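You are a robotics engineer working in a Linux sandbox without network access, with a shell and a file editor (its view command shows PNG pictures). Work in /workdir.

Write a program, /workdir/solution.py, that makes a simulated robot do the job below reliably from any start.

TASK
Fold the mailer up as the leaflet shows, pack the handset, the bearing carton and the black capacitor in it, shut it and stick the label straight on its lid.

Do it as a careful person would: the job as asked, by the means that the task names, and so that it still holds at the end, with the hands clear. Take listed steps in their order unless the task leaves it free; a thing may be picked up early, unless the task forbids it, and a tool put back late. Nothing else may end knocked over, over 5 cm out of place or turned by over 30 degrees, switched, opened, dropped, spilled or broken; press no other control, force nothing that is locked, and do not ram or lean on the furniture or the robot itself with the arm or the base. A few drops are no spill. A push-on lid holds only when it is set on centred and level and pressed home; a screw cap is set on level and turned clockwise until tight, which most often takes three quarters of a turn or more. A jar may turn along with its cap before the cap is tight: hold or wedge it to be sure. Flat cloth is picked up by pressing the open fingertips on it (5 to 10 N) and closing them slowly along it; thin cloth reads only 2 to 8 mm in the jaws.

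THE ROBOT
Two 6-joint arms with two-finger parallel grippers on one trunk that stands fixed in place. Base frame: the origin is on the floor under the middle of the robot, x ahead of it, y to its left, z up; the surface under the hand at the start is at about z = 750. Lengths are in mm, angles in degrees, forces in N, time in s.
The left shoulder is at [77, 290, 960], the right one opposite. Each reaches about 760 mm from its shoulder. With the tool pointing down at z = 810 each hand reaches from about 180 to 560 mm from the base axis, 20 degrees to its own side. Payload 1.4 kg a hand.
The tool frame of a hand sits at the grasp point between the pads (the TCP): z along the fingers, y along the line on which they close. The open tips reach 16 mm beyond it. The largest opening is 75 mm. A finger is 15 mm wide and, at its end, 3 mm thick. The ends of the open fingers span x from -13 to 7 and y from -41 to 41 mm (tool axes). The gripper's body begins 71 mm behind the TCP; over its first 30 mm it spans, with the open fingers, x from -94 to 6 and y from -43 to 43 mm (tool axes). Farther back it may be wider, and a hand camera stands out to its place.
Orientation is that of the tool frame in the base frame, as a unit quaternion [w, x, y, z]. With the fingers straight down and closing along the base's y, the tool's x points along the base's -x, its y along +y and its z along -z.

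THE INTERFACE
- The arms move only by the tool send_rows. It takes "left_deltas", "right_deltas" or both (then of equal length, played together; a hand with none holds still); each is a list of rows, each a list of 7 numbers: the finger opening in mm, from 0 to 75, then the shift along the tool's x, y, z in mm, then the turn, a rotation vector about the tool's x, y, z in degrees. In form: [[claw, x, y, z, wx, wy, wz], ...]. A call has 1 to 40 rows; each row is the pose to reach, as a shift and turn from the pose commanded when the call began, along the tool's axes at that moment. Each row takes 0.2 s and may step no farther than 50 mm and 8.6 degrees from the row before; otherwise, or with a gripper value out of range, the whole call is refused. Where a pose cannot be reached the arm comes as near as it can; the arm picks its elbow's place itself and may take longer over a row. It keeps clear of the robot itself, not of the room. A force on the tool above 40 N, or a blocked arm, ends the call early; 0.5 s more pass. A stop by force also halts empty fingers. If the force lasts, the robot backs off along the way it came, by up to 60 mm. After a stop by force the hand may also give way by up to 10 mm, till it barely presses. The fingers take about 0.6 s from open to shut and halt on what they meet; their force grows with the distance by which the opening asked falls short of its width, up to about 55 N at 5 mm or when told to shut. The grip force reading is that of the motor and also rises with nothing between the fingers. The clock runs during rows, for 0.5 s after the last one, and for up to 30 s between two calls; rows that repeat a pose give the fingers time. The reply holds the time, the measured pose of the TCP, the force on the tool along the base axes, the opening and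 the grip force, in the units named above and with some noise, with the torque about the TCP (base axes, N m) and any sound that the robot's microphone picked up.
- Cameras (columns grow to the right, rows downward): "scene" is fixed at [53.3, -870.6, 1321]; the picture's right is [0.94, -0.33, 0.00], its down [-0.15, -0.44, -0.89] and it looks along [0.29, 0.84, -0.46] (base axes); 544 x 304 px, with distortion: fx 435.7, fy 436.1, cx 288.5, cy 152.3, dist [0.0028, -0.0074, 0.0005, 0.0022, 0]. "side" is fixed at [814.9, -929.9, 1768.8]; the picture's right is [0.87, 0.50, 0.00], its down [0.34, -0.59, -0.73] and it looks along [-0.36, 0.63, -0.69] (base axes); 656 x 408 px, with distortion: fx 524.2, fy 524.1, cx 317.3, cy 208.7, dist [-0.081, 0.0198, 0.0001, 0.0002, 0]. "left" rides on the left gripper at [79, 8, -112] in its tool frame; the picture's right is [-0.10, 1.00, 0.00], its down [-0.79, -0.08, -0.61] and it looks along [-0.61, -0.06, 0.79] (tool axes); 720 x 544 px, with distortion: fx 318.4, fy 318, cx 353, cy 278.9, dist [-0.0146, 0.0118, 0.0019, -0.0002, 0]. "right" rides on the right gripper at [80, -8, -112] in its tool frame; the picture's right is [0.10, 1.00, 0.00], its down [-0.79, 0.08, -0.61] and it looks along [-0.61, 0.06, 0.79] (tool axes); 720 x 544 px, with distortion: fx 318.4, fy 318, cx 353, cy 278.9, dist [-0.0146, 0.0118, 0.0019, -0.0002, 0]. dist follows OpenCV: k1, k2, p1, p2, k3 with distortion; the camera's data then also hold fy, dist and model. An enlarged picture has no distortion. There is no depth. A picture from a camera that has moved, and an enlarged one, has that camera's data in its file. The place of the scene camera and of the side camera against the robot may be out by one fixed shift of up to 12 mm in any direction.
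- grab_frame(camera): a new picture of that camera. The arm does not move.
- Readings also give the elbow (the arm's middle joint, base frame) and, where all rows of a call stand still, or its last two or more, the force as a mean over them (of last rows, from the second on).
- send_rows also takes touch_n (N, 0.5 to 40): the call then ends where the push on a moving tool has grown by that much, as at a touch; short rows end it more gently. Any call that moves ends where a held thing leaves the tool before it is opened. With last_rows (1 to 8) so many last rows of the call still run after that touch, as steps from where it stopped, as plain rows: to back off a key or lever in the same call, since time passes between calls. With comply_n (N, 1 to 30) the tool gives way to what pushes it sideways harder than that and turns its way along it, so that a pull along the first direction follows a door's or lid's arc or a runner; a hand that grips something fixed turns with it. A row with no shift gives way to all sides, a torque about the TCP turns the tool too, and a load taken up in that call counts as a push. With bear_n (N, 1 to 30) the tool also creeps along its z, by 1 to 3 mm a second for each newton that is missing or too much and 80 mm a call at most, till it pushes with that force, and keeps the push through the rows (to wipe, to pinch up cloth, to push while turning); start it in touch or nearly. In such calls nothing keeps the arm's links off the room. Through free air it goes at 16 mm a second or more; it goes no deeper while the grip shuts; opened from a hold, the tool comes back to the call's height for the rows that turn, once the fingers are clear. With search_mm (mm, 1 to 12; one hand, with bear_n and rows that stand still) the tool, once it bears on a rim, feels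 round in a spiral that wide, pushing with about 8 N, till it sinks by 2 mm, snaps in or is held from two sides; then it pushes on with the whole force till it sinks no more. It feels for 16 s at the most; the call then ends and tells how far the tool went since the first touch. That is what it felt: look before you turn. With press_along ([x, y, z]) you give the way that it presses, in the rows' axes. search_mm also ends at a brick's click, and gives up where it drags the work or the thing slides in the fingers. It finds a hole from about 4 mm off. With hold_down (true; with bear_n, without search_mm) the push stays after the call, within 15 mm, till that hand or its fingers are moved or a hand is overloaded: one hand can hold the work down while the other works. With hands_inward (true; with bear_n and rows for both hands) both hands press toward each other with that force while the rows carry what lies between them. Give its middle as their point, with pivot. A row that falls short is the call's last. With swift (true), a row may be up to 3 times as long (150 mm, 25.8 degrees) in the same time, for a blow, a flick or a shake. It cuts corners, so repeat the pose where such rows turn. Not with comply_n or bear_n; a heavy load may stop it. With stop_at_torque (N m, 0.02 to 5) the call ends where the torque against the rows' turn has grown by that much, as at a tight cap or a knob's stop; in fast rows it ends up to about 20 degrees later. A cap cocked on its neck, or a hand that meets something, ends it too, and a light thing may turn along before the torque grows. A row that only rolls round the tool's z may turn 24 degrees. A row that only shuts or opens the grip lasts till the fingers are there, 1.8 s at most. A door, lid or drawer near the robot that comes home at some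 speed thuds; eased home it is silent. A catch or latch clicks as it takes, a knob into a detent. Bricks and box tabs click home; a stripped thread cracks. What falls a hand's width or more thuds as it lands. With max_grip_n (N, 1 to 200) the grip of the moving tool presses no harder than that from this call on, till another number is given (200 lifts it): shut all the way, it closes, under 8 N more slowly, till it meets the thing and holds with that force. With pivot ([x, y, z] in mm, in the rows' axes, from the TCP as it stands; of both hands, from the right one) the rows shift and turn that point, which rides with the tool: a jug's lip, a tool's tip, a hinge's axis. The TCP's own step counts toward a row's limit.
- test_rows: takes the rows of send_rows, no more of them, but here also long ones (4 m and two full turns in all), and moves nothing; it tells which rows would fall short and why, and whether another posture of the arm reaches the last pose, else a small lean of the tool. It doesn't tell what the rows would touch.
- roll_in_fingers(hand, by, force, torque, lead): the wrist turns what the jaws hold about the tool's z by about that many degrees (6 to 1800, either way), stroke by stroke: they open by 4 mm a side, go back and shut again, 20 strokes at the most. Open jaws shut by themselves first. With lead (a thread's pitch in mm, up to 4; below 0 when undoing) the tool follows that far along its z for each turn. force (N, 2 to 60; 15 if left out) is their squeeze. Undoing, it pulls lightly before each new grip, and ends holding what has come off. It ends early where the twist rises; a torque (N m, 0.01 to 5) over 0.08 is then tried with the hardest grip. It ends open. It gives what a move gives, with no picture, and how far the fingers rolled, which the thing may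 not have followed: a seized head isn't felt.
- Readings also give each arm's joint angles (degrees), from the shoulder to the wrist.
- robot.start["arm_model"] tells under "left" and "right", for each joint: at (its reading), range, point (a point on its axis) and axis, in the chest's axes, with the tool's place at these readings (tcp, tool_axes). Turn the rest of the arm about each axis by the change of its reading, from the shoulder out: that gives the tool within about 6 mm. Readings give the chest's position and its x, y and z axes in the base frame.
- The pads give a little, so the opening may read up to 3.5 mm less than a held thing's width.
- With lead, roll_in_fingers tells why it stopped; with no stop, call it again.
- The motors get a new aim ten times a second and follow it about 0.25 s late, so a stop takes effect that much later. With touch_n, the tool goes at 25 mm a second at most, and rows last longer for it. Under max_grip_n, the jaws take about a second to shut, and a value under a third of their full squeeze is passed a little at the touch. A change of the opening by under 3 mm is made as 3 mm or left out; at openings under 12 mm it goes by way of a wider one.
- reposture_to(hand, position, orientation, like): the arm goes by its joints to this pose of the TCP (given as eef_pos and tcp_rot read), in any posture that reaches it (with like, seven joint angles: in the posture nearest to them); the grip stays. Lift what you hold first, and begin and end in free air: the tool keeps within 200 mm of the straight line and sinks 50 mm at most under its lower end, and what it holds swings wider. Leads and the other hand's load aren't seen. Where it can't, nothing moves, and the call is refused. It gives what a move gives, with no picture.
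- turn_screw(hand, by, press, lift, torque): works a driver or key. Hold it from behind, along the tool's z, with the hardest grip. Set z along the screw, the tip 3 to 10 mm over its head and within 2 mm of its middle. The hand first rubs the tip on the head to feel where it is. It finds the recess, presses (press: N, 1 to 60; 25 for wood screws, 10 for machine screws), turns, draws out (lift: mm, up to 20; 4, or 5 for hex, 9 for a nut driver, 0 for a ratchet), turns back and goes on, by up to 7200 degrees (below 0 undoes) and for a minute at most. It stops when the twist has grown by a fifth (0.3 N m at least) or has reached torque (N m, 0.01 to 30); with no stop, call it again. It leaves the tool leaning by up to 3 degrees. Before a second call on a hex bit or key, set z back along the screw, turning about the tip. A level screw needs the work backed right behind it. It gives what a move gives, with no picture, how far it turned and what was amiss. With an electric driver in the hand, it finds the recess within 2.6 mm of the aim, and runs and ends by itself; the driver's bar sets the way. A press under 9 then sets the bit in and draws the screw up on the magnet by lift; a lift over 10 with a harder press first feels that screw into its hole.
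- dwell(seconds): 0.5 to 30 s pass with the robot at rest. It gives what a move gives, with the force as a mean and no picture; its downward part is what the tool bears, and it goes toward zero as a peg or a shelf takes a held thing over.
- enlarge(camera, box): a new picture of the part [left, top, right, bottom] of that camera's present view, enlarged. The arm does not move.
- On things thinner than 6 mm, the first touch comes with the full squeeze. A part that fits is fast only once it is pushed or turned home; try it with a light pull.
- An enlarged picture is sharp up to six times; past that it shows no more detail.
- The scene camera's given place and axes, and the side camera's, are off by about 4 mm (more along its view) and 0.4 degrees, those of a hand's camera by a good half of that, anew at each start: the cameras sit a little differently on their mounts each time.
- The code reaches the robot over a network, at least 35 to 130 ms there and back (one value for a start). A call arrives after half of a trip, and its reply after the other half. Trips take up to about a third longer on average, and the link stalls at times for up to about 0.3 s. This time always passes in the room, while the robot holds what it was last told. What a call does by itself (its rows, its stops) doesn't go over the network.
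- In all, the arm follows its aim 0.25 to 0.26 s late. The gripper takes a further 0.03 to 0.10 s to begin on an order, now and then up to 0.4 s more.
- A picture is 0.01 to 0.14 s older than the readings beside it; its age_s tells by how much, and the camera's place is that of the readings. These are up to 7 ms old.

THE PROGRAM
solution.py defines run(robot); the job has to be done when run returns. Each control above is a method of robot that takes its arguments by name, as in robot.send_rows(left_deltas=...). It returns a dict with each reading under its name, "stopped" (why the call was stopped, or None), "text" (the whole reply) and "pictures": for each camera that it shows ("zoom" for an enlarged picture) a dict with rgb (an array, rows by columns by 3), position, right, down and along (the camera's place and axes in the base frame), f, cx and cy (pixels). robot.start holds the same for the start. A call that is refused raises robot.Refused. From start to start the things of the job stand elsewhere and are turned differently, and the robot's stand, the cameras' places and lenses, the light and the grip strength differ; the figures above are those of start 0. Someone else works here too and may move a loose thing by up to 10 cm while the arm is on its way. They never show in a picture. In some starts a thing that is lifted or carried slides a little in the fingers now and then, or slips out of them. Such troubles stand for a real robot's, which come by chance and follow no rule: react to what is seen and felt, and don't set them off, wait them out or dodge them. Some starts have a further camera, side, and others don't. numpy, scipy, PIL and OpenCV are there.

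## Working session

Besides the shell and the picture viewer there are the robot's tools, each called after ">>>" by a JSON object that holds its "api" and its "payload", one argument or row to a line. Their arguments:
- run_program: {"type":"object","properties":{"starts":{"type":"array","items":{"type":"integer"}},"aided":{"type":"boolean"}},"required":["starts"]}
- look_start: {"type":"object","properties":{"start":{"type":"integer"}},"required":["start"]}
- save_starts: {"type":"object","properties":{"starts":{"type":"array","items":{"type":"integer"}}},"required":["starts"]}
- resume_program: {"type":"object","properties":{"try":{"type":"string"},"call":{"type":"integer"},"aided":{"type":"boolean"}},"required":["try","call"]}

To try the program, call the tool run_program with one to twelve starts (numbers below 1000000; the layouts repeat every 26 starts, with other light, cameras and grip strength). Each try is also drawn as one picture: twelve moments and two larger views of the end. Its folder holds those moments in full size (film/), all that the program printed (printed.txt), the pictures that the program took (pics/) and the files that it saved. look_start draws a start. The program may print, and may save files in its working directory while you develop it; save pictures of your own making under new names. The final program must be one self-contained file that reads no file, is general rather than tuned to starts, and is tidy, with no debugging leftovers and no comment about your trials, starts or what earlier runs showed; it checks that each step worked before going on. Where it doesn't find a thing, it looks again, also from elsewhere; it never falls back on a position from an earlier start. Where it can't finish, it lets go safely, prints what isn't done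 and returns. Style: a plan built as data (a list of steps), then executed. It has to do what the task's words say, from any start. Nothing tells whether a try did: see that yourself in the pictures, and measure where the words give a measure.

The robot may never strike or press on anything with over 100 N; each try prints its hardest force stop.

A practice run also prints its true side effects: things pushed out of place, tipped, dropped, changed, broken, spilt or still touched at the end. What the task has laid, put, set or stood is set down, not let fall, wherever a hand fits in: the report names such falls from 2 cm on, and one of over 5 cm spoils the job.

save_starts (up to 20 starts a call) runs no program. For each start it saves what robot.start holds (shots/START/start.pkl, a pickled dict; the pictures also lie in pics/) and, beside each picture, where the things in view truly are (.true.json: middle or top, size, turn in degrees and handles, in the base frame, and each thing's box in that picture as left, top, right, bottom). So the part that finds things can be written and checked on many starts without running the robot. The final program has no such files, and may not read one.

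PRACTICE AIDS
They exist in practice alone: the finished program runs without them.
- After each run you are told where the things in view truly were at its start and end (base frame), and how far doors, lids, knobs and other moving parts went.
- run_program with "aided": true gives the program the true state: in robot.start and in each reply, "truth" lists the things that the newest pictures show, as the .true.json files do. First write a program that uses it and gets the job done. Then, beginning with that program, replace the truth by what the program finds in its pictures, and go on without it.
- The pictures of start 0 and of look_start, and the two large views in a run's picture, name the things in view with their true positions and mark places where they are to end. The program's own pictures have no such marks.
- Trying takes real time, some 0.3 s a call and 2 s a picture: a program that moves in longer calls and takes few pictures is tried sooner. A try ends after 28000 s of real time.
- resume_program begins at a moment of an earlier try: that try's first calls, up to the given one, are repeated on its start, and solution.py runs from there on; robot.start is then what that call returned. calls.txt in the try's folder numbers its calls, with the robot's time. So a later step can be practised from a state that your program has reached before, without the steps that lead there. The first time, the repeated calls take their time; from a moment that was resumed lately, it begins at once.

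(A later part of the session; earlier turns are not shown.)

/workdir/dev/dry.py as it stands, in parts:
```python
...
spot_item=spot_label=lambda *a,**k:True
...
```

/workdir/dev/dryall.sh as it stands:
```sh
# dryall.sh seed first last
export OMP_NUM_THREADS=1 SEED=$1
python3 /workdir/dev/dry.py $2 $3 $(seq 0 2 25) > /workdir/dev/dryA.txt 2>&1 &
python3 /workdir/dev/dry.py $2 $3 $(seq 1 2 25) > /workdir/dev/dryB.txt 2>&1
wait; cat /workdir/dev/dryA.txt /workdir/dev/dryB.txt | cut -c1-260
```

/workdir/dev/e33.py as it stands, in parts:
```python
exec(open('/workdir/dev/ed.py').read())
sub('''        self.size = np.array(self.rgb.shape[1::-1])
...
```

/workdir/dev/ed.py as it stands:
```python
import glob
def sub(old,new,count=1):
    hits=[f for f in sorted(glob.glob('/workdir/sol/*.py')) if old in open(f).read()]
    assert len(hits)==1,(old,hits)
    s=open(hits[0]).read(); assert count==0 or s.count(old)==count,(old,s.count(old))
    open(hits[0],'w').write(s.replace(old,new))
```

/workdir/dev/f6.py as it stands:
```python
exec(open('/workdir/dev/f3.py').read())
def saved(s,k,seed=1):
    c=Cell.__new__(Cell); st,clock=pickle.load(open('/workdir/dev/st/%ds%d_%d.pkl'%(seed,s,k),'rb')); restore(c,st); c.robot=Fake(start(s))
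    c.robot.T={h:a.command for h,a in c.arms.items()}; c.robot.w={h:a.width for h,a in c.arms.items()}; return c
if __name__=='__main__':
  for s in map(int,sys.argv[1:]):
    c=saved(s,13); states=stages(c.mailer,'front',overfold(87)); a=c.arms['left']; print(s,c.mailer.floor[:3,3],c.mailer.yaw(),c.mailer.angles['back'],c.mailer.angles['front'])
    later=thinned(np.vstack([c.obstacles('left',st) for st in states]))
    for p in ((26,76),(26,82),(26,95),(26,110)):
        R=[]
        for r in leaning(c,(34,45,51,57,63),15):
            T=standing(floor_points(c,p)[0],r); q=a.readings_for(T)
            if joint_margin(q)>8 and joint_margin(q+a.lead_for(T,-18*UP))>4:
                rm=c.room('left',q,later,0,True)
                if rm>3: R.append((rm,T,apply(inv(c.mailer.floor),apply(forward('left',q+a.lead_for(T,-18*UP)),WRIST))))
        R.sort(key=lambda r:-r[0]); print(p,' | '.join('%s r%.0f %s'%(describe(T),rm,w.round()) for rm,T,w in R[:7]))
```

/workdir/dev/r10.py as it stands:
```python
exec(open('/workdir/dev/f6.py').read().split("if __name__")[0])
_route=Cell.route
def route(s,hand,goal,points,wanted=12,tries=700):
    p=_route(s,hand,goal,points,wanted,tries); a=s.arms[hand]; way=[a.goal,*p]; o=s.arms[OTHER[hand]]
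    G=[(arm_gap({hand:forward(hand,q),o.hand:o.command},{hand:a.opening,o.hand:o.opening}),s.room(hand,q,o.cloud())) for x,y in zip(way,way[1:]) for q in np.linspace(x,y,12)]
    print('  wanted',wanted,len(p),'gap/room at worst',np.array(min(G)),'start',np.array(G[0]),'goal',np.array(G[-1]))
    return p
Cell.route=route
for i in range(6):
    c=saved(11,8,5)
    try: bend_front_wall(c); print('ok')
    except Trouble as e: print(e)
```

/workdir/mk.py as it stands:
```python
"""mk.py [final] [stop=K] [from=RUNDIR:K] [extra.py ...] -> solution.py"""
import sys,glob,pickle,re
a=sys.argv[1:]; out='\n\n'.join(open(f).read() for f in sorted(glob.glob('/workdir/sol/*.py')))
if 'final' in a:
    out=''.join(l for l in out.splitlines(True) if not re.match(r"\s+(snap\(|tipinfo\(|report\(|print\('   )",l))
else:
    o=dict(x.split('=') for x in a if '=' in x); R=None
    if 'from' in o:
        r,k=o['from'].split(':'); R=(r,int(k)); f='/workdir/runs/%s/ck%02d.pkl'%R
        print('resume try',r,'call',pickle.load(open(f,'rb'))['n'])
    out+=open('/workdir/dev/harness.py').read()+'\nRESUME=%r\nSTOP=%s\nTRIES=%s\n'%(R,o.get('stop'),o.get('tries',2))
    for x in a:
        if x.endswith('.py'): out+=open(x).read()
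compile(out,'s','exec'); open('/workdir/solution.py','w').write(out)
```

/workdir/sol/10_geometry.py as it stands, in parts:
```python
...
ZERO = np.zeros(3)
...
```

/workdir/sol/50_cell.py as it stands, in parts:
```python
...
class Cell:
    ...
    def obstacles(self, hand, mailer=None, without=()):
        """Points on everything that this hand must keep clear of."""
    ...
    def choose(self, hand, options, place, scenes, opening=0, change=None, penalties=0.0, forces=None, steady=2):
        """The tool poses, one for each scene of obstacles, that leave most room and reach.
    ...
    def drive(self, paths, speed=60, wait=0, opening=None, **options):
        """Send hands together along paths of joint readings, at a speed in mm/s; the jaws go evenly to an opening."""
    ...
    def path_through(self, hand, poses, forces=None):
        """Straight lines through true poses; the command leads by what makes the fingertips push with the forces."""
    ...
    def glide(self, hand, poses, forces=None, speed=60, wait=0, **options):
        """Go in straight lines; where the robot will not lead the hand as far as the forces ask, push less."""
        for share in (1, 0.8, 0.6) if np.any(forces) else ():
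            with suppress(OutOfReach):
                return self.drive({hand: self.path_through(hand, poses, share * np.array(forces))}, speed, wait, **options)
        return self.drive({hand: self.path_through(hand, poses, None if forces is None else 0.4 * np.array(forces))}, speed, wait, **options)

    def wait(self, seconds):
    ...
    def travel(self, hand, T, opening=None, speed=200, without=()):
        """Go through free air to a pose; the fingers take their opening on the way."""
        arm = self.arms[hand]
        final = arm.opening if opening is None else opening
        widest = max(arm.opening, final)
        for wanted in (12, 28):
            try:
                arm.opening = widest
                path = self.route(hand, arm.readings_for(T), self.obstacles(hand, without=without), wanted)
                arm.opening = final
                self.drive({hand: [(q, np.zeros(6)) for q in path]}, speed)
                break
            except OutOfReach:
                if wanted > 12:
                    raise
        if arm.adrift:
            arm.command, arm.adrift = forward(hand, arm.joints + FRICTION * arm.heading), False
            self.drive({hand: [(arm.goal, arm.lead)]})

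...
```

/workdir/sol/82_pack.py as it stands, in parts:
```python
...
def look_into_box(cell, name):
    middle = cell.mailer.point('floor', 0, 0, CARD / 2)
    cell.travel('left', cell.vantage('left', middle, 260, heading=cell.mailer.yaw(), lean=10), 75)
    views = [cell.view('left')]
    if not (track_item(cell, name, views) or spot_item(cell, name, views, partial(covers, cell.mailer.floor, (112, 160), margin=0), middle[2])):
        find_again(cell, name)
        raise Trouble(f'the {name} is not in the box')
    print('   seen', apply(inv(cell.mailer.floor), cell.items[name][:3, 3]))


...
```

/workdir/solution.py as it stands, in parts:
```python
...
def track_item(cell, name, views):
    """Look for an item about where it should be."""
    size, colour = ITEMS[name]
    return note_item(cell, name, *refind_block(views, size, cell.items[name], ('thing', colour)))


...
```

```bash
cd /workdir; grep -n "pin_pose(\|pinch_poses(\|cell.choose(" sol/*.py | cut -c1-220; sed -n 1,158p sol/80_fold.py
```

```text
sol/70_skills.py:82:def pin_pose(cell, hand, points, states=(), leans=(0, 15, 30, 42), toward=UP, without=(), beside=NOTHING):
sol/70_skills.py:89:    return cell.choose(hand, options, place, [later, cell.obstacles(hand, without=without)], penalties=penalties)[0]
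sol/70_skills.py:92:def pinch_poses(cell, hand, panel, spot, states, headings, bends=None, flips=(1, -1), opening=0, without=(), through=()):
sol/70_skills.py:105:    return cell.choose(hand, range(len(options)), place, scenes, [opening] * first + [5] * (len(states) - first),
sol/70_skills.py:208:    return cell.choose(hand, range(len(rotations)), place, scenes, change=swivel_costs(rotations), penalties=penalties,
sol/80_fold.py:113:            poses = cell.choose(hand, rotations, place, scenes, change=swivel_costs(rotations),
sol/80_fold.py:117:        pin = pin_pose(cell, OTHER[hand], [pivot], toward=(0, -SIGN[hand], 3), without=('other hand',), beside=swept_by(cell, hand, poses))
sol/80_fold.py:164:    T = pin_pose(cell, 'right', [flat.point('front', *spot)], [high], leans=(0, 12, 24, 34), without=('other hand',))
sol/80_fold.py:194:    plan = lambda bend: pinch_poses(cell, 'left', 'left wing', WING_SPOT, [cell.mailer, hinged(flat, 28), hinged(flat, bend)],
sol/80_fold.py:213:        return states, poses, pin_pose(cell, 'right', spots, states, beside=swept_by(cell, 'left', poses))
sol/80_fold.py:251:    return states, pinch_poses(cell, 'left', 'left wing', WING_SPOT, states, range(-135, -94, 5), range(-30, 41, 5),
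sol/80_fold.py:292:    return pin_pose(cell, 'right', points, states, (35, 43, 51), (-0.5, -1, 1))
sol/80_fold.py:326:        grip = pinch_poses(cell, 'left', 'left wing', WING_SPOT, states, range(-120, -39, 4), [bend], [-1], 50, ('other hand',))[1]
sol/80_fold.py:370:    T = pin_pose(cell, 'left', floor_points(cell, (26, 93), (22, 93)), states, (34, 42, 51), (0.2, 1, 0))
sol/80_fold.py:384:    plan = lambda lean: pinch_poses(cell, hand, 'front', (-102, 41 * s), states, [-s * lean], [89], opening=30)
sol/80_fold.py:488:    return states, cell.choose(side, range(8, 37, 4), place, [cell.obstacles(side, state, handled) for state in states],
sol/82_pack.py:24:    return cell.choose('left', options, lambda option, k: raised(option[k // 2], lift * (1 - k % 2)),
sol/82_pack.py:176:        above, beside, pushed = cell.choose('left', rotations, lambda R, k: raised(standing(tips[k // 2], R), OVER_WALL * (k == 0)),
sol/84_shut.py:19:        grip = pinch_poses(cell, hand, 'tuck', (253, 15 * s), [cell.mailer], 180 + s * np.arange(0, 51, 10), list(bends),
sol/84_shut.py:23:        grip = pinch_poses(cell, hand, 'lid', (180, 74 * s), [cell.mailer], -s * np.arange(90, 141, 10), bends, opening=opening,
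sol/84_shut.py:154:        come_down(cell, hand, pin_pose(cell, hand, [box.point('lid', 205, 0, -CARD / 2)], without=('lid',)), 1, most=25)
sol/86_label.py:37:    poses = cell.choose('right', grips, lambda grip, k: frames[k] @ corner_grip(*grip), scenes, [30] * 3 + [0] * (len(frames) - 4) + [10],
sol/86_label.py:104:    poses = cell.choose('left', rotations, lambda R, k: standing(points[k], R), [cell.obstacles('left')] * len(points),
# ---------------------------------------------------------------------------- lifting the blank off the board

OVERHANG = 35
SEESAW_TILT = 17
FRONT_BENDS = (70, 64, 58, 52)
FIRST_BEND = 64
BACK_BENDS = (160, 156, 152)
UPRIGHT = 74        # from this angle on, the side walls will draw a wall or an ear upright
PIN_LEAVES = 125
WING_SPOT = (186, 120)


def overhang(cell, floor):
    """How far the front wall's right corner stands out over the board's edge."""
    return cell.edge - apply(floor, (-118, -83, 0))[0]


def tipping_yaws(cell):
    """Between these yaws the left hand reaches the wing and the right one keeps clear of the robot's stand."""
    return np.interp(cell.edge, (250, 350), (-19.5, -16)), np.interp(cell.edge, (200, 250), (-7.5, -3))


def ready_to_tip(cell, floor):
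    least, most = tipping_yaws(cell)
    return abs(overhang(cell, floor) - OVERHANG) < 8 and least < yaw_of(floor) < most


@lru_cache(maxsize=None)
def blank_rim():
    """Points on the flat blank's outline that a fingertip can stand beside, and the outward directions."""
    points, outward = (np.vstack(part) for part in zip(*map(panel_edges, PANELS)))
    covered = lambda spots: np.any([inside(panel[3], spots) for panel in PANELS.values()], axis=0)
    along = np.cross(UP, outward)
    rim = ~covered(points + 4 * outward)
    free = rim.copy()
    for sideways in (-14, 0, 14):
        free &= covered(points - 3 * outward + sideways * along)
        for out in (5, 18, 30):
            free &= ~covered(points + out * outward + sideways * along)
    return points[rim], points[free], outward[free]


def slide_room(cell, floor, pivot, angle):
    """How near the blank comes to anything else while it turns about a pivot."""
    things = [apply(T, block_cloud((-l / 2, l / 2), (-w / 2, w / 2), (0, 0), 15))
              for name, T in cell.items.items() for l, w, _ in [ITEMS[name][0]]]
    things = np.vstack(things + [apply(cell.label, block_cloud(*FEEDER[:2], (0, 0), 15))])[:, :2]
    rooms = []
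    for part in np.linspace(0, angle, int(abs(angle) / 6) + 2)[1:]:
        moved = about(pivot, rz(part)) @ floor
        rim = apply(moved, blank_rim()[0][::2])[:, :2]
        rooms += [np.linalg.norm(rim[:, None] - things, axis=2).min(), cell.edge + BOARD_DEPTH + 25 - rim[:, 0].max(),
                  rim[:, 0].min() - cell.edge + 90]
    return min(rooms)


def turns_that_ready(cell, floor):
    """Turns about a point of the blank that leave it ready to be tipped: (cost, pivot, angle)."""
    spots = [(0, 198), (0, 160), (0, 110), (0, 50), (0, -50), (0, -110), (0, -160), (0, -198), (-90, 105), (-90, 0),
             (87, 105), (87, 0), (87, -105), (185, 105), (185, 0), (185, -105)]
    turns = []
    for pivot in apply(floor, np.c_[spots, np.full(len(spots), CARD / 2)]):
        angles = np.arange(*np.add(tipping_yaws(cell), (2, -2)), 0.25) - yaw_of(floor)
        misses = np.array([abs(overhang(cell, about(pivot, rz(a)) @ floor) - OVERHANG) for a in angles])
        if misses.min() < 2 and pivot[0] > cell.edge + 25:
            angle = angles[misses.argmin()]
            room = slide_room(cell, floor, pivot, angle)
            end = about(pivot, rz(angle)) @ floor
            cost = max(0, 25 - room) ** 2 / 10 + 0.5 * abs(yaw_of(end) + 11) + 0.05 * abs(end[1, 3]) + 0.1 * abs(angle)
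            turns.append((cost, pivot, angle))
    return sorted(turns, key=lambda turn_: turn_[0])


def turns_toward_ready(cell):
    """The turns to try next, best first; where one will not do, the first of two."""
    floor = cell.mailer.floor
    turns = turns_that_ready(cell, floor)
    if turns and turns[0][0] < 25:
        return turns
    for spot, yaw in product(product((-30, 30, 87, 150), (-60, 0, 60)), (-35, -20, 0, 12)):
        pivot, angle = apply(floor, (*spot, CARD / 2)), yaw - yaw_of(floor)
        second = turns_that_ready(cell, about(pivot, rz(angle)) @ floor) if abs(angle) > 4 else []
        if second:
            cost = max(0, 25 - slide_room(cell, floor, pivot, angle)) ** 2 / 10 + 0.1 * abs(angle)
            turns.append((8 + cost + second[0][0], pivot, angle))
    return sorted(turns, key=lambda turn_: turn_[0])


def plan_turn(cell, pivot, angle):
    """Which hand pushes the blank's edge to turn it, its poses, and the ways that it pushes."""
    _, points, outward = blank_rim()
    points, outward = apply(cell.mailer.floor, points), outward @ cell.mailer.floor[:3, :3].T
    ways = np.sign(angle) * np.cross(UP, points - pivot)
    levers = np.linalg.norm(ways, axis=1)
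    square = -(ways * outward).sum(1) / levers
    motions = [about(pivot, rz(a)) for a in np.linspace(0, angle, int(abs(angle) / 12) + 2)]
    for i in np.argsort(-square ** 4 * np.minimum(levers, 300))[:40:3]:
        spots = [apply(motion, (*points[i, :2], BOARD_Z)) for motion in motions]
        pushes = [-motion[:3, :3] @ outward[i] for motion in motions]
        if square[i] < 0.8 or min(spot[0] for spot in spots) < cell.edge + 20:
            continue
        hand = 'left' if np.mean(spots, axis=0)[1] > pivot[1] else 'right'

        def place(rotation, k):
            j = max(0, k - 2)
            T = standing(spots[j], rotation)
            T = pose(-pushes[j] * (((apply(T, FINGER_ENDS) - spots[j]) @ pushes[j]).max() + 9 * (k < 2))) @ T
            return raised(T, 25 * (k == 0)) if abs(rotation[:, 2] @ pushes[j]) < 0.4 else None

        rotations = leaning(cell, (0, 15, 30))
        scenes = [cell.obstacles(hand, without=('other hand',))] * (len(spots) + 2)
        try:
            poses = cell.choose(hand, rotations, place, scenes, change=swivel_costs(rotations),
                                penalties=np.array([10 * (1 + R[2, 2]) for R in rotations]))
        except Trouble:
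            continue
        pin = pin_pose(cell, OTHER[hand], [pivot], toward=(0, -SIGN[hand], 3), without=('other hand',), beside=swept_by(cell, hand, poses))
        return hand, poses[1:], pushes, pin
    raise Trouble('no edge of the blank can be pushed')


def look_at_flat_blank(cell, hand, doubt=(15, 15, 0.3, 0.2, 0.2, 5)):
    cell.travel(hand, cell.vantage(hand, cell.mailer.point('floor', 0, 40 * SIGN[hand]), 300))
    cell.look([hand], floor_doubt=doubt)


def slide_to_edge(cell):
    """Turn the blank about a fingertip until its right front corner stands out over the board's edge."""
    for _ in range(6):
        if ready_to_tip(cell, cell.mailer.floor):
            return
        for _, pivot, angle in turns_toward_ready(cell)[:12]:
            try:
                hand, poses, pushes, pin = plan_turn(cell, pivot, angle)
                break
            except Trouble:
                continue
        else:
            break
        park(cell, hand)
        come_down(cell, OTHER[hand], pin, 7)
        come_down(cell, hand, poses[0], 4)
        force = 3.0
        cell.glide(hand, poses[1:], force * np.array(pushes) - 4 * UP, 50)
        for _ in range(2):
            force = float(np.clip(force + 0.8 * cell.push_force(hand, pushes[-1]), 1, 10))
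            cell.glide(hand, poses[-1:], force * pushes[-1] - 4 * UP, 50)
        lift_off(cell, hand)
        lift_off(cell, OTHER[hand])
        cell.mailer = cell.mailer.moved(about(pivot, rz(angle)))
        park(cell, OTHER[hand])
        look_at_flat_blank(cell, hand)
    raise Trouble('the blank cannot be slid to the edge of the board')


def tipped(cell, tilt):
    return cell.mailer.moved(about((cell.edge, 0, BOARD_Z), ry(-tilt)))
```

```bash
cd /workdir; cat > dev/e34.py <<'EOF'
exec(open('/workdir/dev/ed.py').read())
sub('''    return cell.choose(hand, options, place, [later, cell.obstacles(hand, without=without)], penalties=penalties)[0]
''','''    return cell.choose(hand, options, place, [later, cell.obstacles(hand, without=without)], penalties=penalties,
                       forces=None if 'other hand' in without else ZERO)[0]
''')
sub('''        for wanted in (12, 28):
''','''        for wanted in (12, 20, 28):
''')
sub('''                if wanted > 12:
''','''                if wanted == 28:
''')
EOF
python3 dev/e34.py; python3 dev/r10.py | tail -4; timeout 560 bash dev/dryall.sh 5 3 14 | grep -v aside | awk '{printf "%s; ", ($2=="ok") ? $1" "$7 : $0}'; awk 'length>140{print FILENAME": "FNR": "length}' sol/*.py
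```

```text
  wanted 12 2 gap/room at worst [5.2 1.6] start [90.4 12. ] goal [5.2 1.6]
  wanted 12 2 gap/room at worst [52.2  1.5] start [90.4 12. ] goal [52.2  1.5]
  wanted 12 2 gap/room at worst [56.4 26.5] start [90.4 12. ] goal [56.4 26.5]
ok
0 0; 2 0; 4 0; 6 0; 8 0; 10 0; 12 0; 14 0; 16 0; 18 0; 20 0; 22 0; 24 0; 1 0; 3 0; 5 0; 7 0; 9 0; 11 1; 13 0; 15 0; 17 0; 19 0; 21 0; 23 0; 25 0; sol/50_cell.py: 267: 141
sol/82_pack.py: 149: 144
sol/86_label.py: 48: 141
```

```bash
cd /workdir; sed -n 267p sol/50_cell.py; sed -n 149p sol/82_pack.py; sed -n 48p sol/86_label.py; cat > dev/e35.py <<'EOF'
exec(open('/workdir/dev/ed.py').read())
sub('''        return self.drive({hand: self.path_through(hand, poses, None if forces is None else 0.4 * np.array(forces))}, speed, wait, **options)
''','''        least = None if forces is None else 0.4 * np.array(forces)
        return self.drive({hand: self.path_through(hand, poses, least)}, speed, wait, **options)
''')
sub('''    if not (track_item(cell, name, views) or spot_item(cell, name, views, partial(covers, cell.mailer.floor, (112, 160), margin=0), middle[2])):
''','''    floor = partial(covers, cell.mailer.floor, (112, 160), margin=0)
    if not (track_item(cell, name, views) or spot_item(cell, name, views, floor, middle[2])):
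''')
EOF
python3 dev/e35.py; python3 mk.py final; rm -rf sol_bak_083; cp -r sol sol_bak_083; cp solution.py sol_bak_083/solution.final; pgrep -f dry.py; df -h /workdir | tail -1
```

```text
        return self.drive({hand: self.path_through(hand, poses, None if forces is None else 0.4 * np.array(forces))}, speed, wait, **options)
    if not (track_item(cell, name, views) or spot_item(cell, name, views, partial(covers, cell.mailer.floor, (112, 160), margin=0), middle[2])):
    cell.travel('left', cell.vantage('left', place[:3, 3] + 25 * UP, 290, cell.mailer.yaw() - 100, 32, beside=swept_by(cell, 'right', over)))
/dev/vda        252G   25G   57G  30% /
```

>>> {"api": "run_program", "payload": {
  "starts": [108,112,118,119,120,122,124,129,121,116,104,113]
}}

```text
start 108: the program ran to its end; ended at 993 s after 1166 calls; force stops 0; side effects: none; picture: runs/086_start108/film.png
truly, at the start (base frame, mm): mailer middle [437.0, 10.0, 763.0], turned -90.0 degrees; handset middle [420.0, 396.0, 770.0], turned -44.0 degrees; mailer inside top [441.0, 10.0, 764.0], turned -90.0 degrees; bearing carton middle [320.0, 214.0, 770.0], turned 106.0 degrees; black capacitor middle [486.0, 304.0, 771.0], turned -36.0 degrees; label middle [477.0, -310.0, 837.0], turned -90.0 degrees; mailer right front ear middle [352.0, -98.0, 763.0], turned to -0.0 degrees (shut 90.0, open 0.0); mailer front wall middle [350.0, 10.0, 763.0], turned to 0.0 degrees (shut 90.0, open 0.0); mailer left front ear middle [352.0, 118.0, 763.0], turned to -0.0 degrees (shut 90.0, open 0.0); mailer left inner wall middle [437.0, 193.0, 763.0], turned to -0.0 degrees (shut 90.0, open 0.0); mailer left wall top middle [437.0, 160.0, 763.0], turned to -0.0 degrees (shut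 90.0, open 0.0); mailer left outer wall middle [437.0, 127.0, 763.0], turned to 0.0 degrees (shut 90.0, open 0.0); mailer right outer wall middle [437.0, -107.0, 763.0], turned to 0.0 degrees (shut 90.0, open 0.0); mailer right wall top middle [437.0, -140.0, 763.0], turned to -0.0 degrees (shut 90.0, open 0.0); mailer right inner wall middle [437.0, -173.0, 763.0], turned to -0.0 degrees (shut 90.0, open 0.0); mailer left back ear middle [522.0, 118.0, 763.0], turned to 0.0 degrees (shut 90.0, open 0.0)
truly, at the end (base frame, mm): mailer middle [435.0, -3.0, 763.0], turned -88.0 degrees; handset middle [437.0, 1.0, 772.0], turned -88.0 degrees; mailer inside top [439.0, -2.0, 764.0], turned -88.0 degrees; bearing carton middle [438.0, -47.0, 772.0], turned -171.0 degrees; black capacitor middle [435.0, 45.0, 773.0], turned -5.0 degrees; label middle [435.0, -24.0, 825.0], turned -89.0 degrees; label feeder middle [510.0, -310.0, 799.0], turned -90.0 degrees; mailer right wall top middle [438.0, -86.0, 825.0], turned to 87.5 degrees (shut 90.0, open 0.0); mailer right front ear middle [406.0, -87.0, 793.0], turned to 89.5 degrees (shut 90.0, open 0.0); mailer left wall top middle [433.0, 81.0, 825.0], turned to 87.6 degrees (shut 90.0, open 0.0); mailer right outer wall middle [438.0, -89.0, 794.0], turned to 89.6 degrees (shut 90.0, open 0.0); mailer left front ear middle [401.0, 80.0, 793.0], turned to 89.5 degrees (shut 90.0, open 0.0); mailer right inner wall middle [438.0, -84.0, 795.0], turned to 92.2 degrees (shut 90.0, open 0.0); mailer right lid wing middle [438.0, -80.0, 800.0], turned to 88.9 degrees (shut 90.0, open 0.0); mailer left outer wall middle [432.0, 83.0, 794.0], turned to 89.6 degrees (shut 90.0, open 0.0); mailer left inner wall middle [433.0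, 78.0, 795.0], turned to 91.8 degrees (shut 90.0, open 0.0)
truly, parts that move: mailer right front ear turns from 90 (shut) to 0 (open) degrees: -0 at the start, -1.9 to 148 on the way, 89.5 at the end; mailer front wall turns from 90 (shut) to 0 (open) degrees: 0 at the start, -5.7 to 143.1 on the way, 89.4 at the end; mailer left front ear turns from 90 (shut) to 0 (open) degrees: -0 at the start, -6.2 to 150.6 on the way, 89.5 at the end; mailer left inner wall turns from 90 (shut) to 0 (open) degrees: -0 at the start, -0 to 108.1 on the way, 91.8 at the end; mailer left wall top turns from 90 (shut) to 0 (open) degrees: -0 at the start, -0 to 101 on the way, 87.6 at the end; mailer left outer wall turns from 90 (shut) to 0 (open) degrees: 0 at the start, -0.5 to 90.4 on the way, 89.6 at the end; mailer right outer wall turns from 90 (shut) to 0 (open) degrees: 0 at the start, 0 to 90.4 on the way, 89.6 at the end; mailer right wall top turns from 90 (shut) to 0 (open) degrees: -0 at the start, -0 to 100.8 on the way, 87.5 at the end
The mailer is folded, packed, shut and labelled.

start 112: the program ran to its end; ended at 1060 s after 1243 calls; force stops 0; side effects: none; picture: runs/086_start112/film.png
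truly, at the start (base frame, mm): mailer middle [437.0, -40.0, 763.0], turned -90.0 degrees; handset middle [471.0, 241.0, 770.0], turned -63.0 degrees; mailer inside top [441.0, -40.0, 764.0], turned -90.0 degrees; bearing carton middle [366.0, 227.0, 770.0], turned -124.0 degrees; black capacitor middle [369.0, 316.0, 771.0], turned -37.0 degrees; label middle [477.0, -360.0, 837.0], turned -90.0 degrees; mailer right front ear middle [352.0, -148.0, 763.0], turned to -0.0 degrees (shut 90.0, open 0.0); mailer left front ear middle [352.0, 68.0, 763.0], turned to -0.0 degrees (shut 90.0, open 0.0); mailer front wall middle [350.0, -40.0, 763.0], turned to 0.0 degrees (shut 90.0, open 0.0); mailer right outer wall middle [437.0, -157.0, 763.0], turned to 0.0 degrees (shut 90.0, open 0.0); mailer left inner wall middle [437.0, 143.0, 763.0], turned to -0.0 degrees (shut 90.0, open 0.0); mailer left wall top middle [437.0, 110.0, 763.0], turned to -0.0 degrees (shut 90.0, open 0.0); mailer right wall top middle [437.0, -190.0, 763.0], turned to -0.0 degrees (shut 90.0, open 0.0); mailer left outer wall middle [437.0, 77.0, 763.0], turned to 0.0 degrees (shut 90.0, open 0.0); mailer right inner wall middle [437.0, -223.0, 763.0], turned to -0.0 degrees (shut 90.0, open 0.0); mailer right back ear middle [522.0, -148.0, 763.0], turned to 0.0 degrees (shut 90.0, open 0.0)
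truly, at the end (base frame, mm): mailer middle [432.0, 31.0, 763.0], turned -89.0 degrees; handset middle [431.0, 27.0, 772.0], turned -88.0 degrees; mailer inside top [436.0, 31.0, 764.0], turned -89.0 degrees; bearing carton middle [432.0, -21.0, 772.0], turned -170.0 degrees; black capacitor middle [431.0, 71.0, 773.0], turned -5.0 degrees; label middle [431.0, 7.0, 824.0], turned -89.0 degrees; label feeder middle [510.0, -360.0, 799.0], turned -90.0 degrees; mailer left wall top middle [430.0, 115.0, 825.0], turned to 87.6 degrees (shut 90.0, open 0.0); mailer left front ear middle [398.0, 114.0, 793.0], turned to 89.5 degrees (shut 90.0, open 0.0); mailer left outer wall middle [430.0, 117.0, 794.0], turned to 89.6 degrees (shut 90.0, open 0.0); mailer left inner wall middle [430.0, 112.0, 795.0], turned to 91.7 degrees (shut 90.0, open 0.0); mailer left lid wing middle [430.0, 108.0, 800.0], turned to 92.5 degrees (shut 90.0, open 0.0); mailer left back ear middle [461.0, 115.0, 792.0], turned to 89.5 degrees (shut 90.0, open 0.0); mailer right wall top middle [434.0, -53.0, 825.0], turned to 87.8 degrees (shut 90.0, open 0.0); mailer right front ear middle [402.0, -53.0, 793.0], turned to 89.5 degrees (shut 90.0, open 0.0); mailer right outer wall middle [434.0, -55.0, 794.0], turned to 89.6 degrees (shut 90.0, open 0.0)
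truly, parts that move: mailer right front ear turns from 90 (shut) to 0 (open) degrees: -0 at the start, -1.9 to 151.2 on the way, 89.5 at the end; mailer left front ear turns from 90 (shut) to 0 (open) degrees: -0 at the start, -5.8 to 151.6 on the way, 89.5 at the end; mailer front wall turns from 90 (shut) to 0 (open) degrees: 0 at the start, -7.1 to 142.8 on the way, 89.4 at the end; mailer right outer wall turns from 90 (shut) to 0 (open) degrees: 0 at the start, 0 to 90.4 on the way, 89.6 at the end; mailer left inner wall turns from 90 (shut) to 0 (open) degrees: -0 at the start, -0 to 106.4 on the way, 91.7 at the end; mailer left wall top turns from 90 (shut) to 0 (open) degrees: -0 at the start, -0 to 102.7 on the way, 87.6 at the end; mailer right wall top turns from 90 (shut) to 0 (open) degrees: -0 at the start, -0 to 100.7 on the way, 87.8 at the end; mailer left outer wall turns from 90 (shut) to 0 (open) degrees: 0 at the start, -0.3 to 90.4 on the way, 89.6 at the end
The mailer is folded, packed, shut and labelled.

start 118: the program ran to its end; ended at 1175 s after 1297 calls; force stops 0; side effects: none; picture: runs/086_start118/film.png
truly, at the start (base frame, mm): mailer middle [437.0, 10.0, 763.0], turned -90.0 degrees; handset middle [478.0, 259.0, 770.0], turned -87.0 degrees; mailer inside top [441.0, 10.0, 764.0], turned -90.0 degrees; bearing carton middle [455.0, 382.0, 770.0], turned 51.0 degrees; black capacitor middle [354.0, 382.0, 771.0], turned 125.0 degrees; label middle [477.0, -310.0, 837.0], turned -90.0 degrees; mailer left front ear middle [352.0, 118.0, 763.0], turned to -0.0 degrees (shut 90.0, open 0.0); mailer left inner wall middle [437.0, 193.0, 763.0], turned to -0.0 degrees (shut 90.0, open 0.0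); mailer left wall top middle [437.0, 160.0, 763.0], turned to -0.0 degrees (shut 90.0, open 0.0); mailer left outer wall middle [437.0, 127.0, 763.0], turned to 0.0 degrees (shut 90.0, open 0.0); label feeder middle [510.0, -310.0, 799.0], turned -90.0 degrees; mailer front wall middle [350.0, 10.0, 763.0], turned to 0.0 degrees (shut 90.0, open 0.0); mailer left back ear middle [522.0, 118.0, 763.0], turned to 0.0 degrees (shut 90.0, open 0.0); mailer right inner wall middle [437.0, -173.0, 763.0], turned to -0.0 degrees (shut 90.0, open 0.0); mailer right wall top middle [437.0, -140.0, 763.0], turned to -0.0 degrees (shut 90.0, open 0.0); mailer back wall middle [524.0, 10.0, 763.0], turned to -0.0 degrees (shut 90.0, open 0.0)
truly, at the end (base frame, mm): mailer middle [419.0, -1.0, 763.0], turned -87.0 degrees; handset middle [417.0, 0.0, 772.0], turned -89.0 degrees; mailer inside top [423.0, -1.0, 764.0], turned -87.0 degrees; bearing carton middle [421.0, -49.0, 772.0], turned 98.0 degrees; black capacitor middle [415.0, 44.0, 773.0], turned 176.0 degrees; label middle [416.0, -26.0, 824.0], turned -88.0 degrees; label feeder middle [510.0, -310.0, 799.0], turned -90.0 degrees; mailer right wall top middle [423.0, -85.0, 825.0], turned to 87.1 degrees (shut 90.0, open 0.0); mailer left wall top middle [415.0, 82.0, 825.0], turned to 87.9 degrees (shut 90.0, open 0.0); mailer right outer wall middle [423.0, -87.0, 794.0], turned to 89.6 degrees (shut 90.0, open 0.0); mailer right inner wall middle [423.0, -82.0, 795.0], turned to 92.5 degrees (shut 90.0, open 0.0); mailer left front ear middle [384.0, 81.0, 793.0], turned to 89.5 degrees (shut 90.0, open 0.0); mailer right lid wing middle [423.0, -78.0, 800.0], turned to 92.1 degrees (shut 90.0, open 0.0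); mailer left outer wall middle [415.0, 84.0, 794.0], turned to 89.6 degrees (shut 90.0, open 0.0); mailer left inner wall middle [415.0, 79.0, 795.0], turned to 91.4 degrees (shut 90.0, open 0.0); mailer right back ear middle [454.0, -84.0, 792.0], turned to 89.5 degrees (shut 90.0, open 0.0)
truly, parts that move: mailer left front ear turns from 90 (shut) to 0 (open) degrees: -0 at the start, -5.1 to 153.6 on the way, 89.5 at the end; mailer left inner wall turns from 90 (shut) to 0 (open) degrees: -0 at the start, -0 to 98.2 on the way, 91.4 at the end; mailer left wall top turns from 90 (shut) to 0 (open) degrees: -0 at the start, -0 to 103 on the way, 87.9 at the end; mailer left outer wall turns from 90 (shut) to 0 (open) degrees: 0 at the start, -0.3 to 90.4 on the way, 89.6 at the end; mailer front wall turns from 90 (shut) to 0 (open) degrees: 0 at the start, -6.7 to 142.1 on the way, 89.4 at the end; mailer left back ear turns from 90 (shut) to 0 (open) degrees: 0 at the start, -17.3 to 154.5 on the way, 89.5 at the end; mailer right inner wall turns from 90 (shut) to 0 (open) degrees: -0 at the start, -0 to 101.5 on the way, 92.5 at the end; mailer right wall top turns from 90 (shut) to 0 (open) degrees: -0 at the start, -0 to 102 on the way, 87.1 at the end
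Trying to fold the left ears in and roll the left wall over them: the left hand is held up by something
The mailer is folded, packed, shut and labelled.

start 119: the program ran to its end; ended at 1076 s after 1297 calls; force stops 0; side effects: none; picture: runs/086_start119/film.png
truly, at the start (base frame, mm): mailer middle [387.0, -40.0, 763.0], turned -90.0 degrees; handset middle [304.0, 232.0, 770.0], turned 105.0 degrees; mailer inside top [391.0, -40.0, 764.0], turned -90.0 degrees; bearing carton middle [451.0, 298.0, 770.0], turned -87.0 degrees; black capacitor middle [283.0, 326.0, 771.0], turned 129.0 degrees; label middle [427.0, -360.0, 837.0], turned -90.0 degrees; mailer left inner wall middle [387.0, 143.0, 763.0], turned to -0.0 degrees (shut 90.0, open 0.0); label feeder middle [460.0, -360.0, 799.0], turned -90.0 degrees; mailer left wall top middle [387.0, 110.0, 763.0], turned to -0.0 degrees (shut 90.0, open 0.0); mailer left outer wall middle [387.0, 77.0, 763.0], turned to 0.0 degrees (shut 90.0, open 0.0); mailer left front ear middle [302.0, 68.0, 763.0], turned to -0.0 degrees (shut 90.0, open 0.0); mailer right inner wall middle [387.0, -223.0, 763.0], turned to -0.0 degrees (shut 90.0, open 0.0); mailer left back ear middle [472.0, 68.0, 763.0], turned to 0.0 degrees (shut 90.0, open 0.0); mailer right wall top middle [387.0, -190.0, 763.0], turned to -0.0 degrees (shut 90.0, open 0.0); mailer right front ear middle [302.0, -148.0, 763.0], turned to -0.0 degrees (shut 90.0, open 0.0); mailer right outer wall middle [387.0, -157.0, 763.0], turned to 0.0 degrees (shut 90.0, open 0.0)
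truly, at the end (base frame, mm): mailer middle [431.0, 27.0, 763.0], turned -84.0 degrees; handset middle [432.0, 32.0, 772.0], turned 96.0 degrees; mailer inside top [435.0, 28.0, 764.0], turned -84.0 degrees; bearing carton middle [434.0, -20.0, 772.0], turned 11.0 degrees; black capacitor middle [423.0, 75.0, 773.0], turned 179.0 degrees; label middle [429.0, 7.0, 824.0], turned -84.0 degrees; label feeder middle [460.0, -360.0, 799.0], turned -90.0 degrees; mailer left wall top middle [423.0, 111.0, 825.0], turned to 87.6 degrees (shut 90.0, open 0.0); mailer left front ear middle [392.0, 107.0, 793.0], turned to 89.5 degrees (shut 90.0, open 0.0); mailer left outer wall middle [423.0, 113.0, 794.0], turned to 89.6 degrees (shut 90.0, open 0.0); mailer left inner wall middle [424.0, 108.0, 795.0], turned to 91.8 degrees (shut 90.0, open 0.0); mailer left lid wing middle [424.0, 105.0, 800.0], turned to 89.4 degrees (shut 90.0, open 0.0); mailer left back ear middle [454.0, 113.0, 792.0], turned to 89.5 degrees (shut 90.0, open 0.0); mailer right wall top middle [440.0, -56.0, 825.0], turned to 87.7 degrees (shut 90.0, open 0.0); mailer right outer wall middle [440.0, -58.0, 794.0], turned to 89.6 degrees (shut 90.0, open 0.0); mailer right inner wall middle [439.0, -54.0, 795.0], turned to 92.1 degrees (shut 90.0, open 0.0)
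truly, parts that move: mailer left inner wall turns from 90 (shut) to 0 (open) degrees: -0 at the start, -0 to 108 on the way, 91.8 at the end; mailer left wall top turns from 90 (shut) to 0 (open) degrees: -0 at the start, -0 to 103.3 on the way, 87.6 at the end; mailer left outer wall turns from 90 (shut) to 0 (open) degrees: 0 at the start, -0.4 to 90.4 on the way, 89.6 at the end; mailer left front ear turns from 90 (shut) to 0 (open) degrees: -0 at the start, -6.5 to 155 on the way, 89.5 at the end; mailer right inner wall turns from 90 (shut) to 0 (open) degrees: -0 at the start, -0 to 107.4 on the way, 92.1 at the end; mailer left back ear turns from 90 (shut) to 0 (open) degrees: 0 at the start, -13.4 to 151.4 on the way, 89.5 at the end; mailer right wall top turns from 90 (shut) to 0 (open) degrees: -0 at the start, -0 to 102.6 on the way, 87.7 at the end; mailer right front ear turns from 90 (shut) to 0 (open) degrees: -0 at the start, -0.9 to 154.7 on the way, 89.5 at the end
Trying to pack the black capacitor: stopped in row 11 (left hand): the held thing left the tool; the commanded pose is now the measured one
The mailer is folded, packed, shut and labelled.

start 120: the program ran to its end; ended at 1013 s after 1162 calls; force stops 0; side effects: none; picture: runs/086_start120/film.png
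truly, at the start (base frame, mm): mailer middle [387.0, -40.0, 763.0], turned -90.0 degrees; handset middle [330.0, 334.0, 770.0], turned -56.0 degrees; mailer inside top [391.0, -40.0, 764.0], turned -90.0 degrees; bearing carton middle [475.0, 218.0, 770.0], turned 87.0 degrees; black capacitor middle [490.0, 286.0, 771.0], turned 67.0 degrees; label middle [427.0, -360.0, 837.0], turned -90.0 degrees; mailer front wall middle [300.0, -40.0, 763.0], turned to 0.0 degrees (shut 90.0, open 0.0); mailer right front ear middle [302.0, -148.0, 763.0], turned to -0.0 degrees (shut 90.0, open 0.0); mailer right outer wall middle [387.0, -157.0, 763.0], turned to 0.0 degrees (shut 90.0, open 0.0); mailer right wall top middle [387.0, -190.0, 763.0], turned to -0.0 degrees (shut 90.0, open 0.0); mailer left front ear middle [302.0, 68.0, 763.0], turned to -0.0 degrees (shut 90.0, open 0.0); mailer right inner wall middle [387.0, -223.0, 763.0], turned to -0.0 degrees (shut 90.0, open 0.0); mailer left outer wall middle [387.0, 77.0, 763.0], turned to 0.0 degrees (shut 90.0, open 0.0); mailer right back ear middle [472.0, -148.0, 763.0], turned to 0.0 degrees (shut 90.0, open 0.0); mailer back wall middle [474.0, -40.0, 763.0], turned to -0.0 degrees (shut 90.0, open 0.0); packing board middle [469.0, -40.0, 756.0], turned -90.0 degrees
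truly, at the end (base frame, mm): mailer middle [421.0, 27.0, 763.0], turned -90.0 degrees; handset middle [421.0, 28.0, 772.0], turned -92.0 degrees; mailer inside top [425.0, 27.0, 764.0], turned -90.0 degrees; bearing carton middle [421.0, -21.0, 772.0], turned -174.0 degrees; black capacitor middle [423.0, 73.0, 773.0], turned -7.0 degrees; label middle [416.0, 1.0, 824.0], turned -91.0 degrees; label feeder middle [460.0, -360.0, 799.0], turned -90.0 degrees; mailer left wall top middle [421.0, 111.0, 825.0], turned to 88.2 degrees (shut 90.0, open 0.0); mailer left front ear middle [390.0, 111.0, 793.0], turned to 89.5 degrees (shut 90.0, open 0.0); mailer left outer wall middle [421.0, 113.0, 794.0], turned to 89.6 degrees (shut 90.0, open 0.0); mailer left inner wall middle [421.0, 108.0, 795.0], turned to 91.2 degrees (shut 90.0, open 0.0); mailer left lid wing middle [421.0, 104.0, 800.0], turned to 91.1 degrees (shut 90.0, open 0.0); mailer left back ear middle [452.0, 110.0, 792.0], turned to 89.5 degrees (shut 90.0, open 0.0); mailer right wall top middle [420.0, -57.0, 825.0], turned to 88.5 degrees (shut 90.0, open 0.0); mailer right front ear middle [389.0, -57.0, 793.0], turned to 89.5 degrees (shut 90.0, open 0.0); mailer right outer wall middle [420.0, -59.0, 794.0], turned to 89.6 degrees (shut 90.0, open 0.0)
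truly, parts that move: mailer front wall turns from 90 (shut) to 0 (open) degrees: 0 at the start, -5.4 to 142.7 on the way, 89.4 at the end; mailer right front ear turns from 90 (shut) to 0 (open) degrees: -0 at the start, -1.8 to 154.8 on the way, 89.5 at the end; mailer right outer wall turns from 90 (shut) to 0 (open) degrees: 0 at the start, 0 to 90.4 on the way, 89.6 at the end; mailer right wall top turns from 90 (shut) to 0 (open) degrees: -0 at the start, -0 to 100.9 on the way, 88.5 at the end; mailer left front ear turns from 90 (shut) to 0 (open) degrees: -0 at the start, -5.7 to 152.9 on the way, 89.5 at the end; mailer right inner wall turns from 90 (shut) to 0 (open) degrees: -0 at the start, -0 to 103.2 on the way, 91.2 at the end; mailer left outer wall turns from 90 (shut) to 0 (open) degrees: 0 at the start, -0.3 to 90.4 on the way, 89.6 at the end; mailer right back ear turns from 90 (shut) to 0 (open) degrees: 0 at the start, -1.3 to 157.4 on the way, 89.5 at the end
The mailer is folded, packed, shut and labelled.

start 122: the program ran to its end; ended at 1066 s after 1204 calls; force stops 0; side effects: none; picture: runs/086_start122/film.png
truly, at the start (base frame, mm): mailer middle [387.0, 10.0, 763.0], turned -90.0 degrees; handset middle [479.0, 260.0, 770.0], turned -55.0 degrees; mailer inside top [391.0, 10.0, 764.0], turned -90.0 degrees; bearing carton middle [272.0, 365.0, 770.0], turned 15.0 degrees; black capacitor middle [281.0, 225.0, 771.0], turned 5.0 degrees; label middle [427.0, -310.0, 837.0], turned -90.0 degrees; mailer right front ear middle [302.0, -98.0, 763.0], turned to -0.0 degrees (shut 90.0, open 0.0); mailer front wall middle [300.0, 10.0, 763.0], turned to 0.0 degrees (shut 90.0, open 0.0); mailer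 right outer wall middle [387.0, -107.0, 763.0], turned to 0.0 degrees (shut 90.0, open 0.0); mailer left front ear middle [302.0, 118.0, 763.0], turned to -0.0 degrees (shut 90.0, open 0.0); mailer right wall top middle [387.0, -140.0, 763.0], turned to -0.0 degrees (shut 90.0, open 0.0); mailer right inner wall middle [387.0, -173.0, 763.0], turned to -0.0 degrees (shut 90.0, open 0.0); mailer left wall top middle [387.0, 160.0, 763.0], turned to -0.0 degrees (shut 90.0, open 0.0); mailer left inner wall middle [387.0, 193.0, 763.0], turned to -0.0 degrees (shut 90.0, open 0.0); mailer left outer wall middle [387.0, 127.0, 763.0], turned to 0.0 degrees (shut 90.0, open 0.0); mailer right back ear middle [472.0, -98.0, 763.0], turned to 0.0 degrees (shut 90.0, open 0.0)
truly, at the end (base frame, mm): mailer middle [423.0, -2.0, 763.0], turned -91.0 degrees; handset middle [426.0, 3.0, 772.0], turned 90.0 degrees; mailer inside top [427.0, -2.0, 764.0], turned -91.0 degrees; bearing carton middle [422.0, -47.0, 772.0], turned -82.0 degrees; black capacitor middle [413.0, 50.0, 773.0], turned 174.0 degrees; label middle [420.0, -22.0, 824.0], turned -92.0 degrees; label feeder middle [460.0, -310.0, 799.0], turned -90.0 degrees; mailer right wall top middle [422.0, -86.0, 825.0], turned to 87.7 degrees (shut 90.0, open 0.0); mailer right front ear middle [391.0, -85.0, 793.0], turned to 89.5 degrees (shut 90.0, open 0.0); mailer left wall top middle [424.0, 82.0, 825.0], turned to 87.6 degrees (shut 90.0, open 0.0); mailer right outer wall middle [422.0, -88.0, 794.0], turned to 89.6 degrees (shut 90.0, open 0.0); mailer left front ear middle [393.0, 82.0, 793.0], turned to 89.5 degrees (shut 90.0, open 0.0); mailer right inner wall middle [422.0, -83.0, 795.0], turned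 to 92.0 degrees (shut 90.0, open 0.0); mailer right lid wing middle [423.0, -80.0, 800.0], turned to 89.2 degrees (shut 90.0, open 0.0); mailer left outer wall middle [424.0, 84.0, 794.0], turned to 89.6 degrees (shut 90.0, open 0.0); mailer left inner wall middle [424.0, 79.0, 795.0], turned to 91.7 degrees (shut 90.0, open 0.0)
truly, parts that move: mailer right front ear turns from 90 (shut) to 0 (open) degrees: -0 at the start, -1.6 to 148.2 on the way, 89.5 at the end; mailer front wall turns from 90 (shut) to 0 (open) degrees: 0 at the start, -6.2 to 142.7 on the way, 89.4 at the end; mailer right outer wall turns from 90 (shut) to 0 (open) degrees: 0 at the start, 0 to 90.4 on the way, 89.6 at the end; mailer left front ear turns from 90 (shut) to 0 (open) degrees: -0 at the start, -5.6 to 153.3 on the way, 89.5 at the end; mailer right wall top turns from 90 (shut) to 0 (open) degrees: -0 at the start, -0 to 100.8 on the way, 87.7 at the end; mailer right inner wall turns from 90 (shut) to 0 (open) degrees: -0 at the start, -0 to 106.6 on the way, 92 at the end; mailer left wall top turns from 90 (shut) to 0 (open) degrees: -0 at the start, -0 to 102.4 on the way, 87.6 at the end; mailer left inner wall turns from 90 (shut) to 0 (open) degrees: -0 at the start, -0 to 104.8 on the way, 91.7 at the end
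The mailer is folded, packed, shut and labelled.

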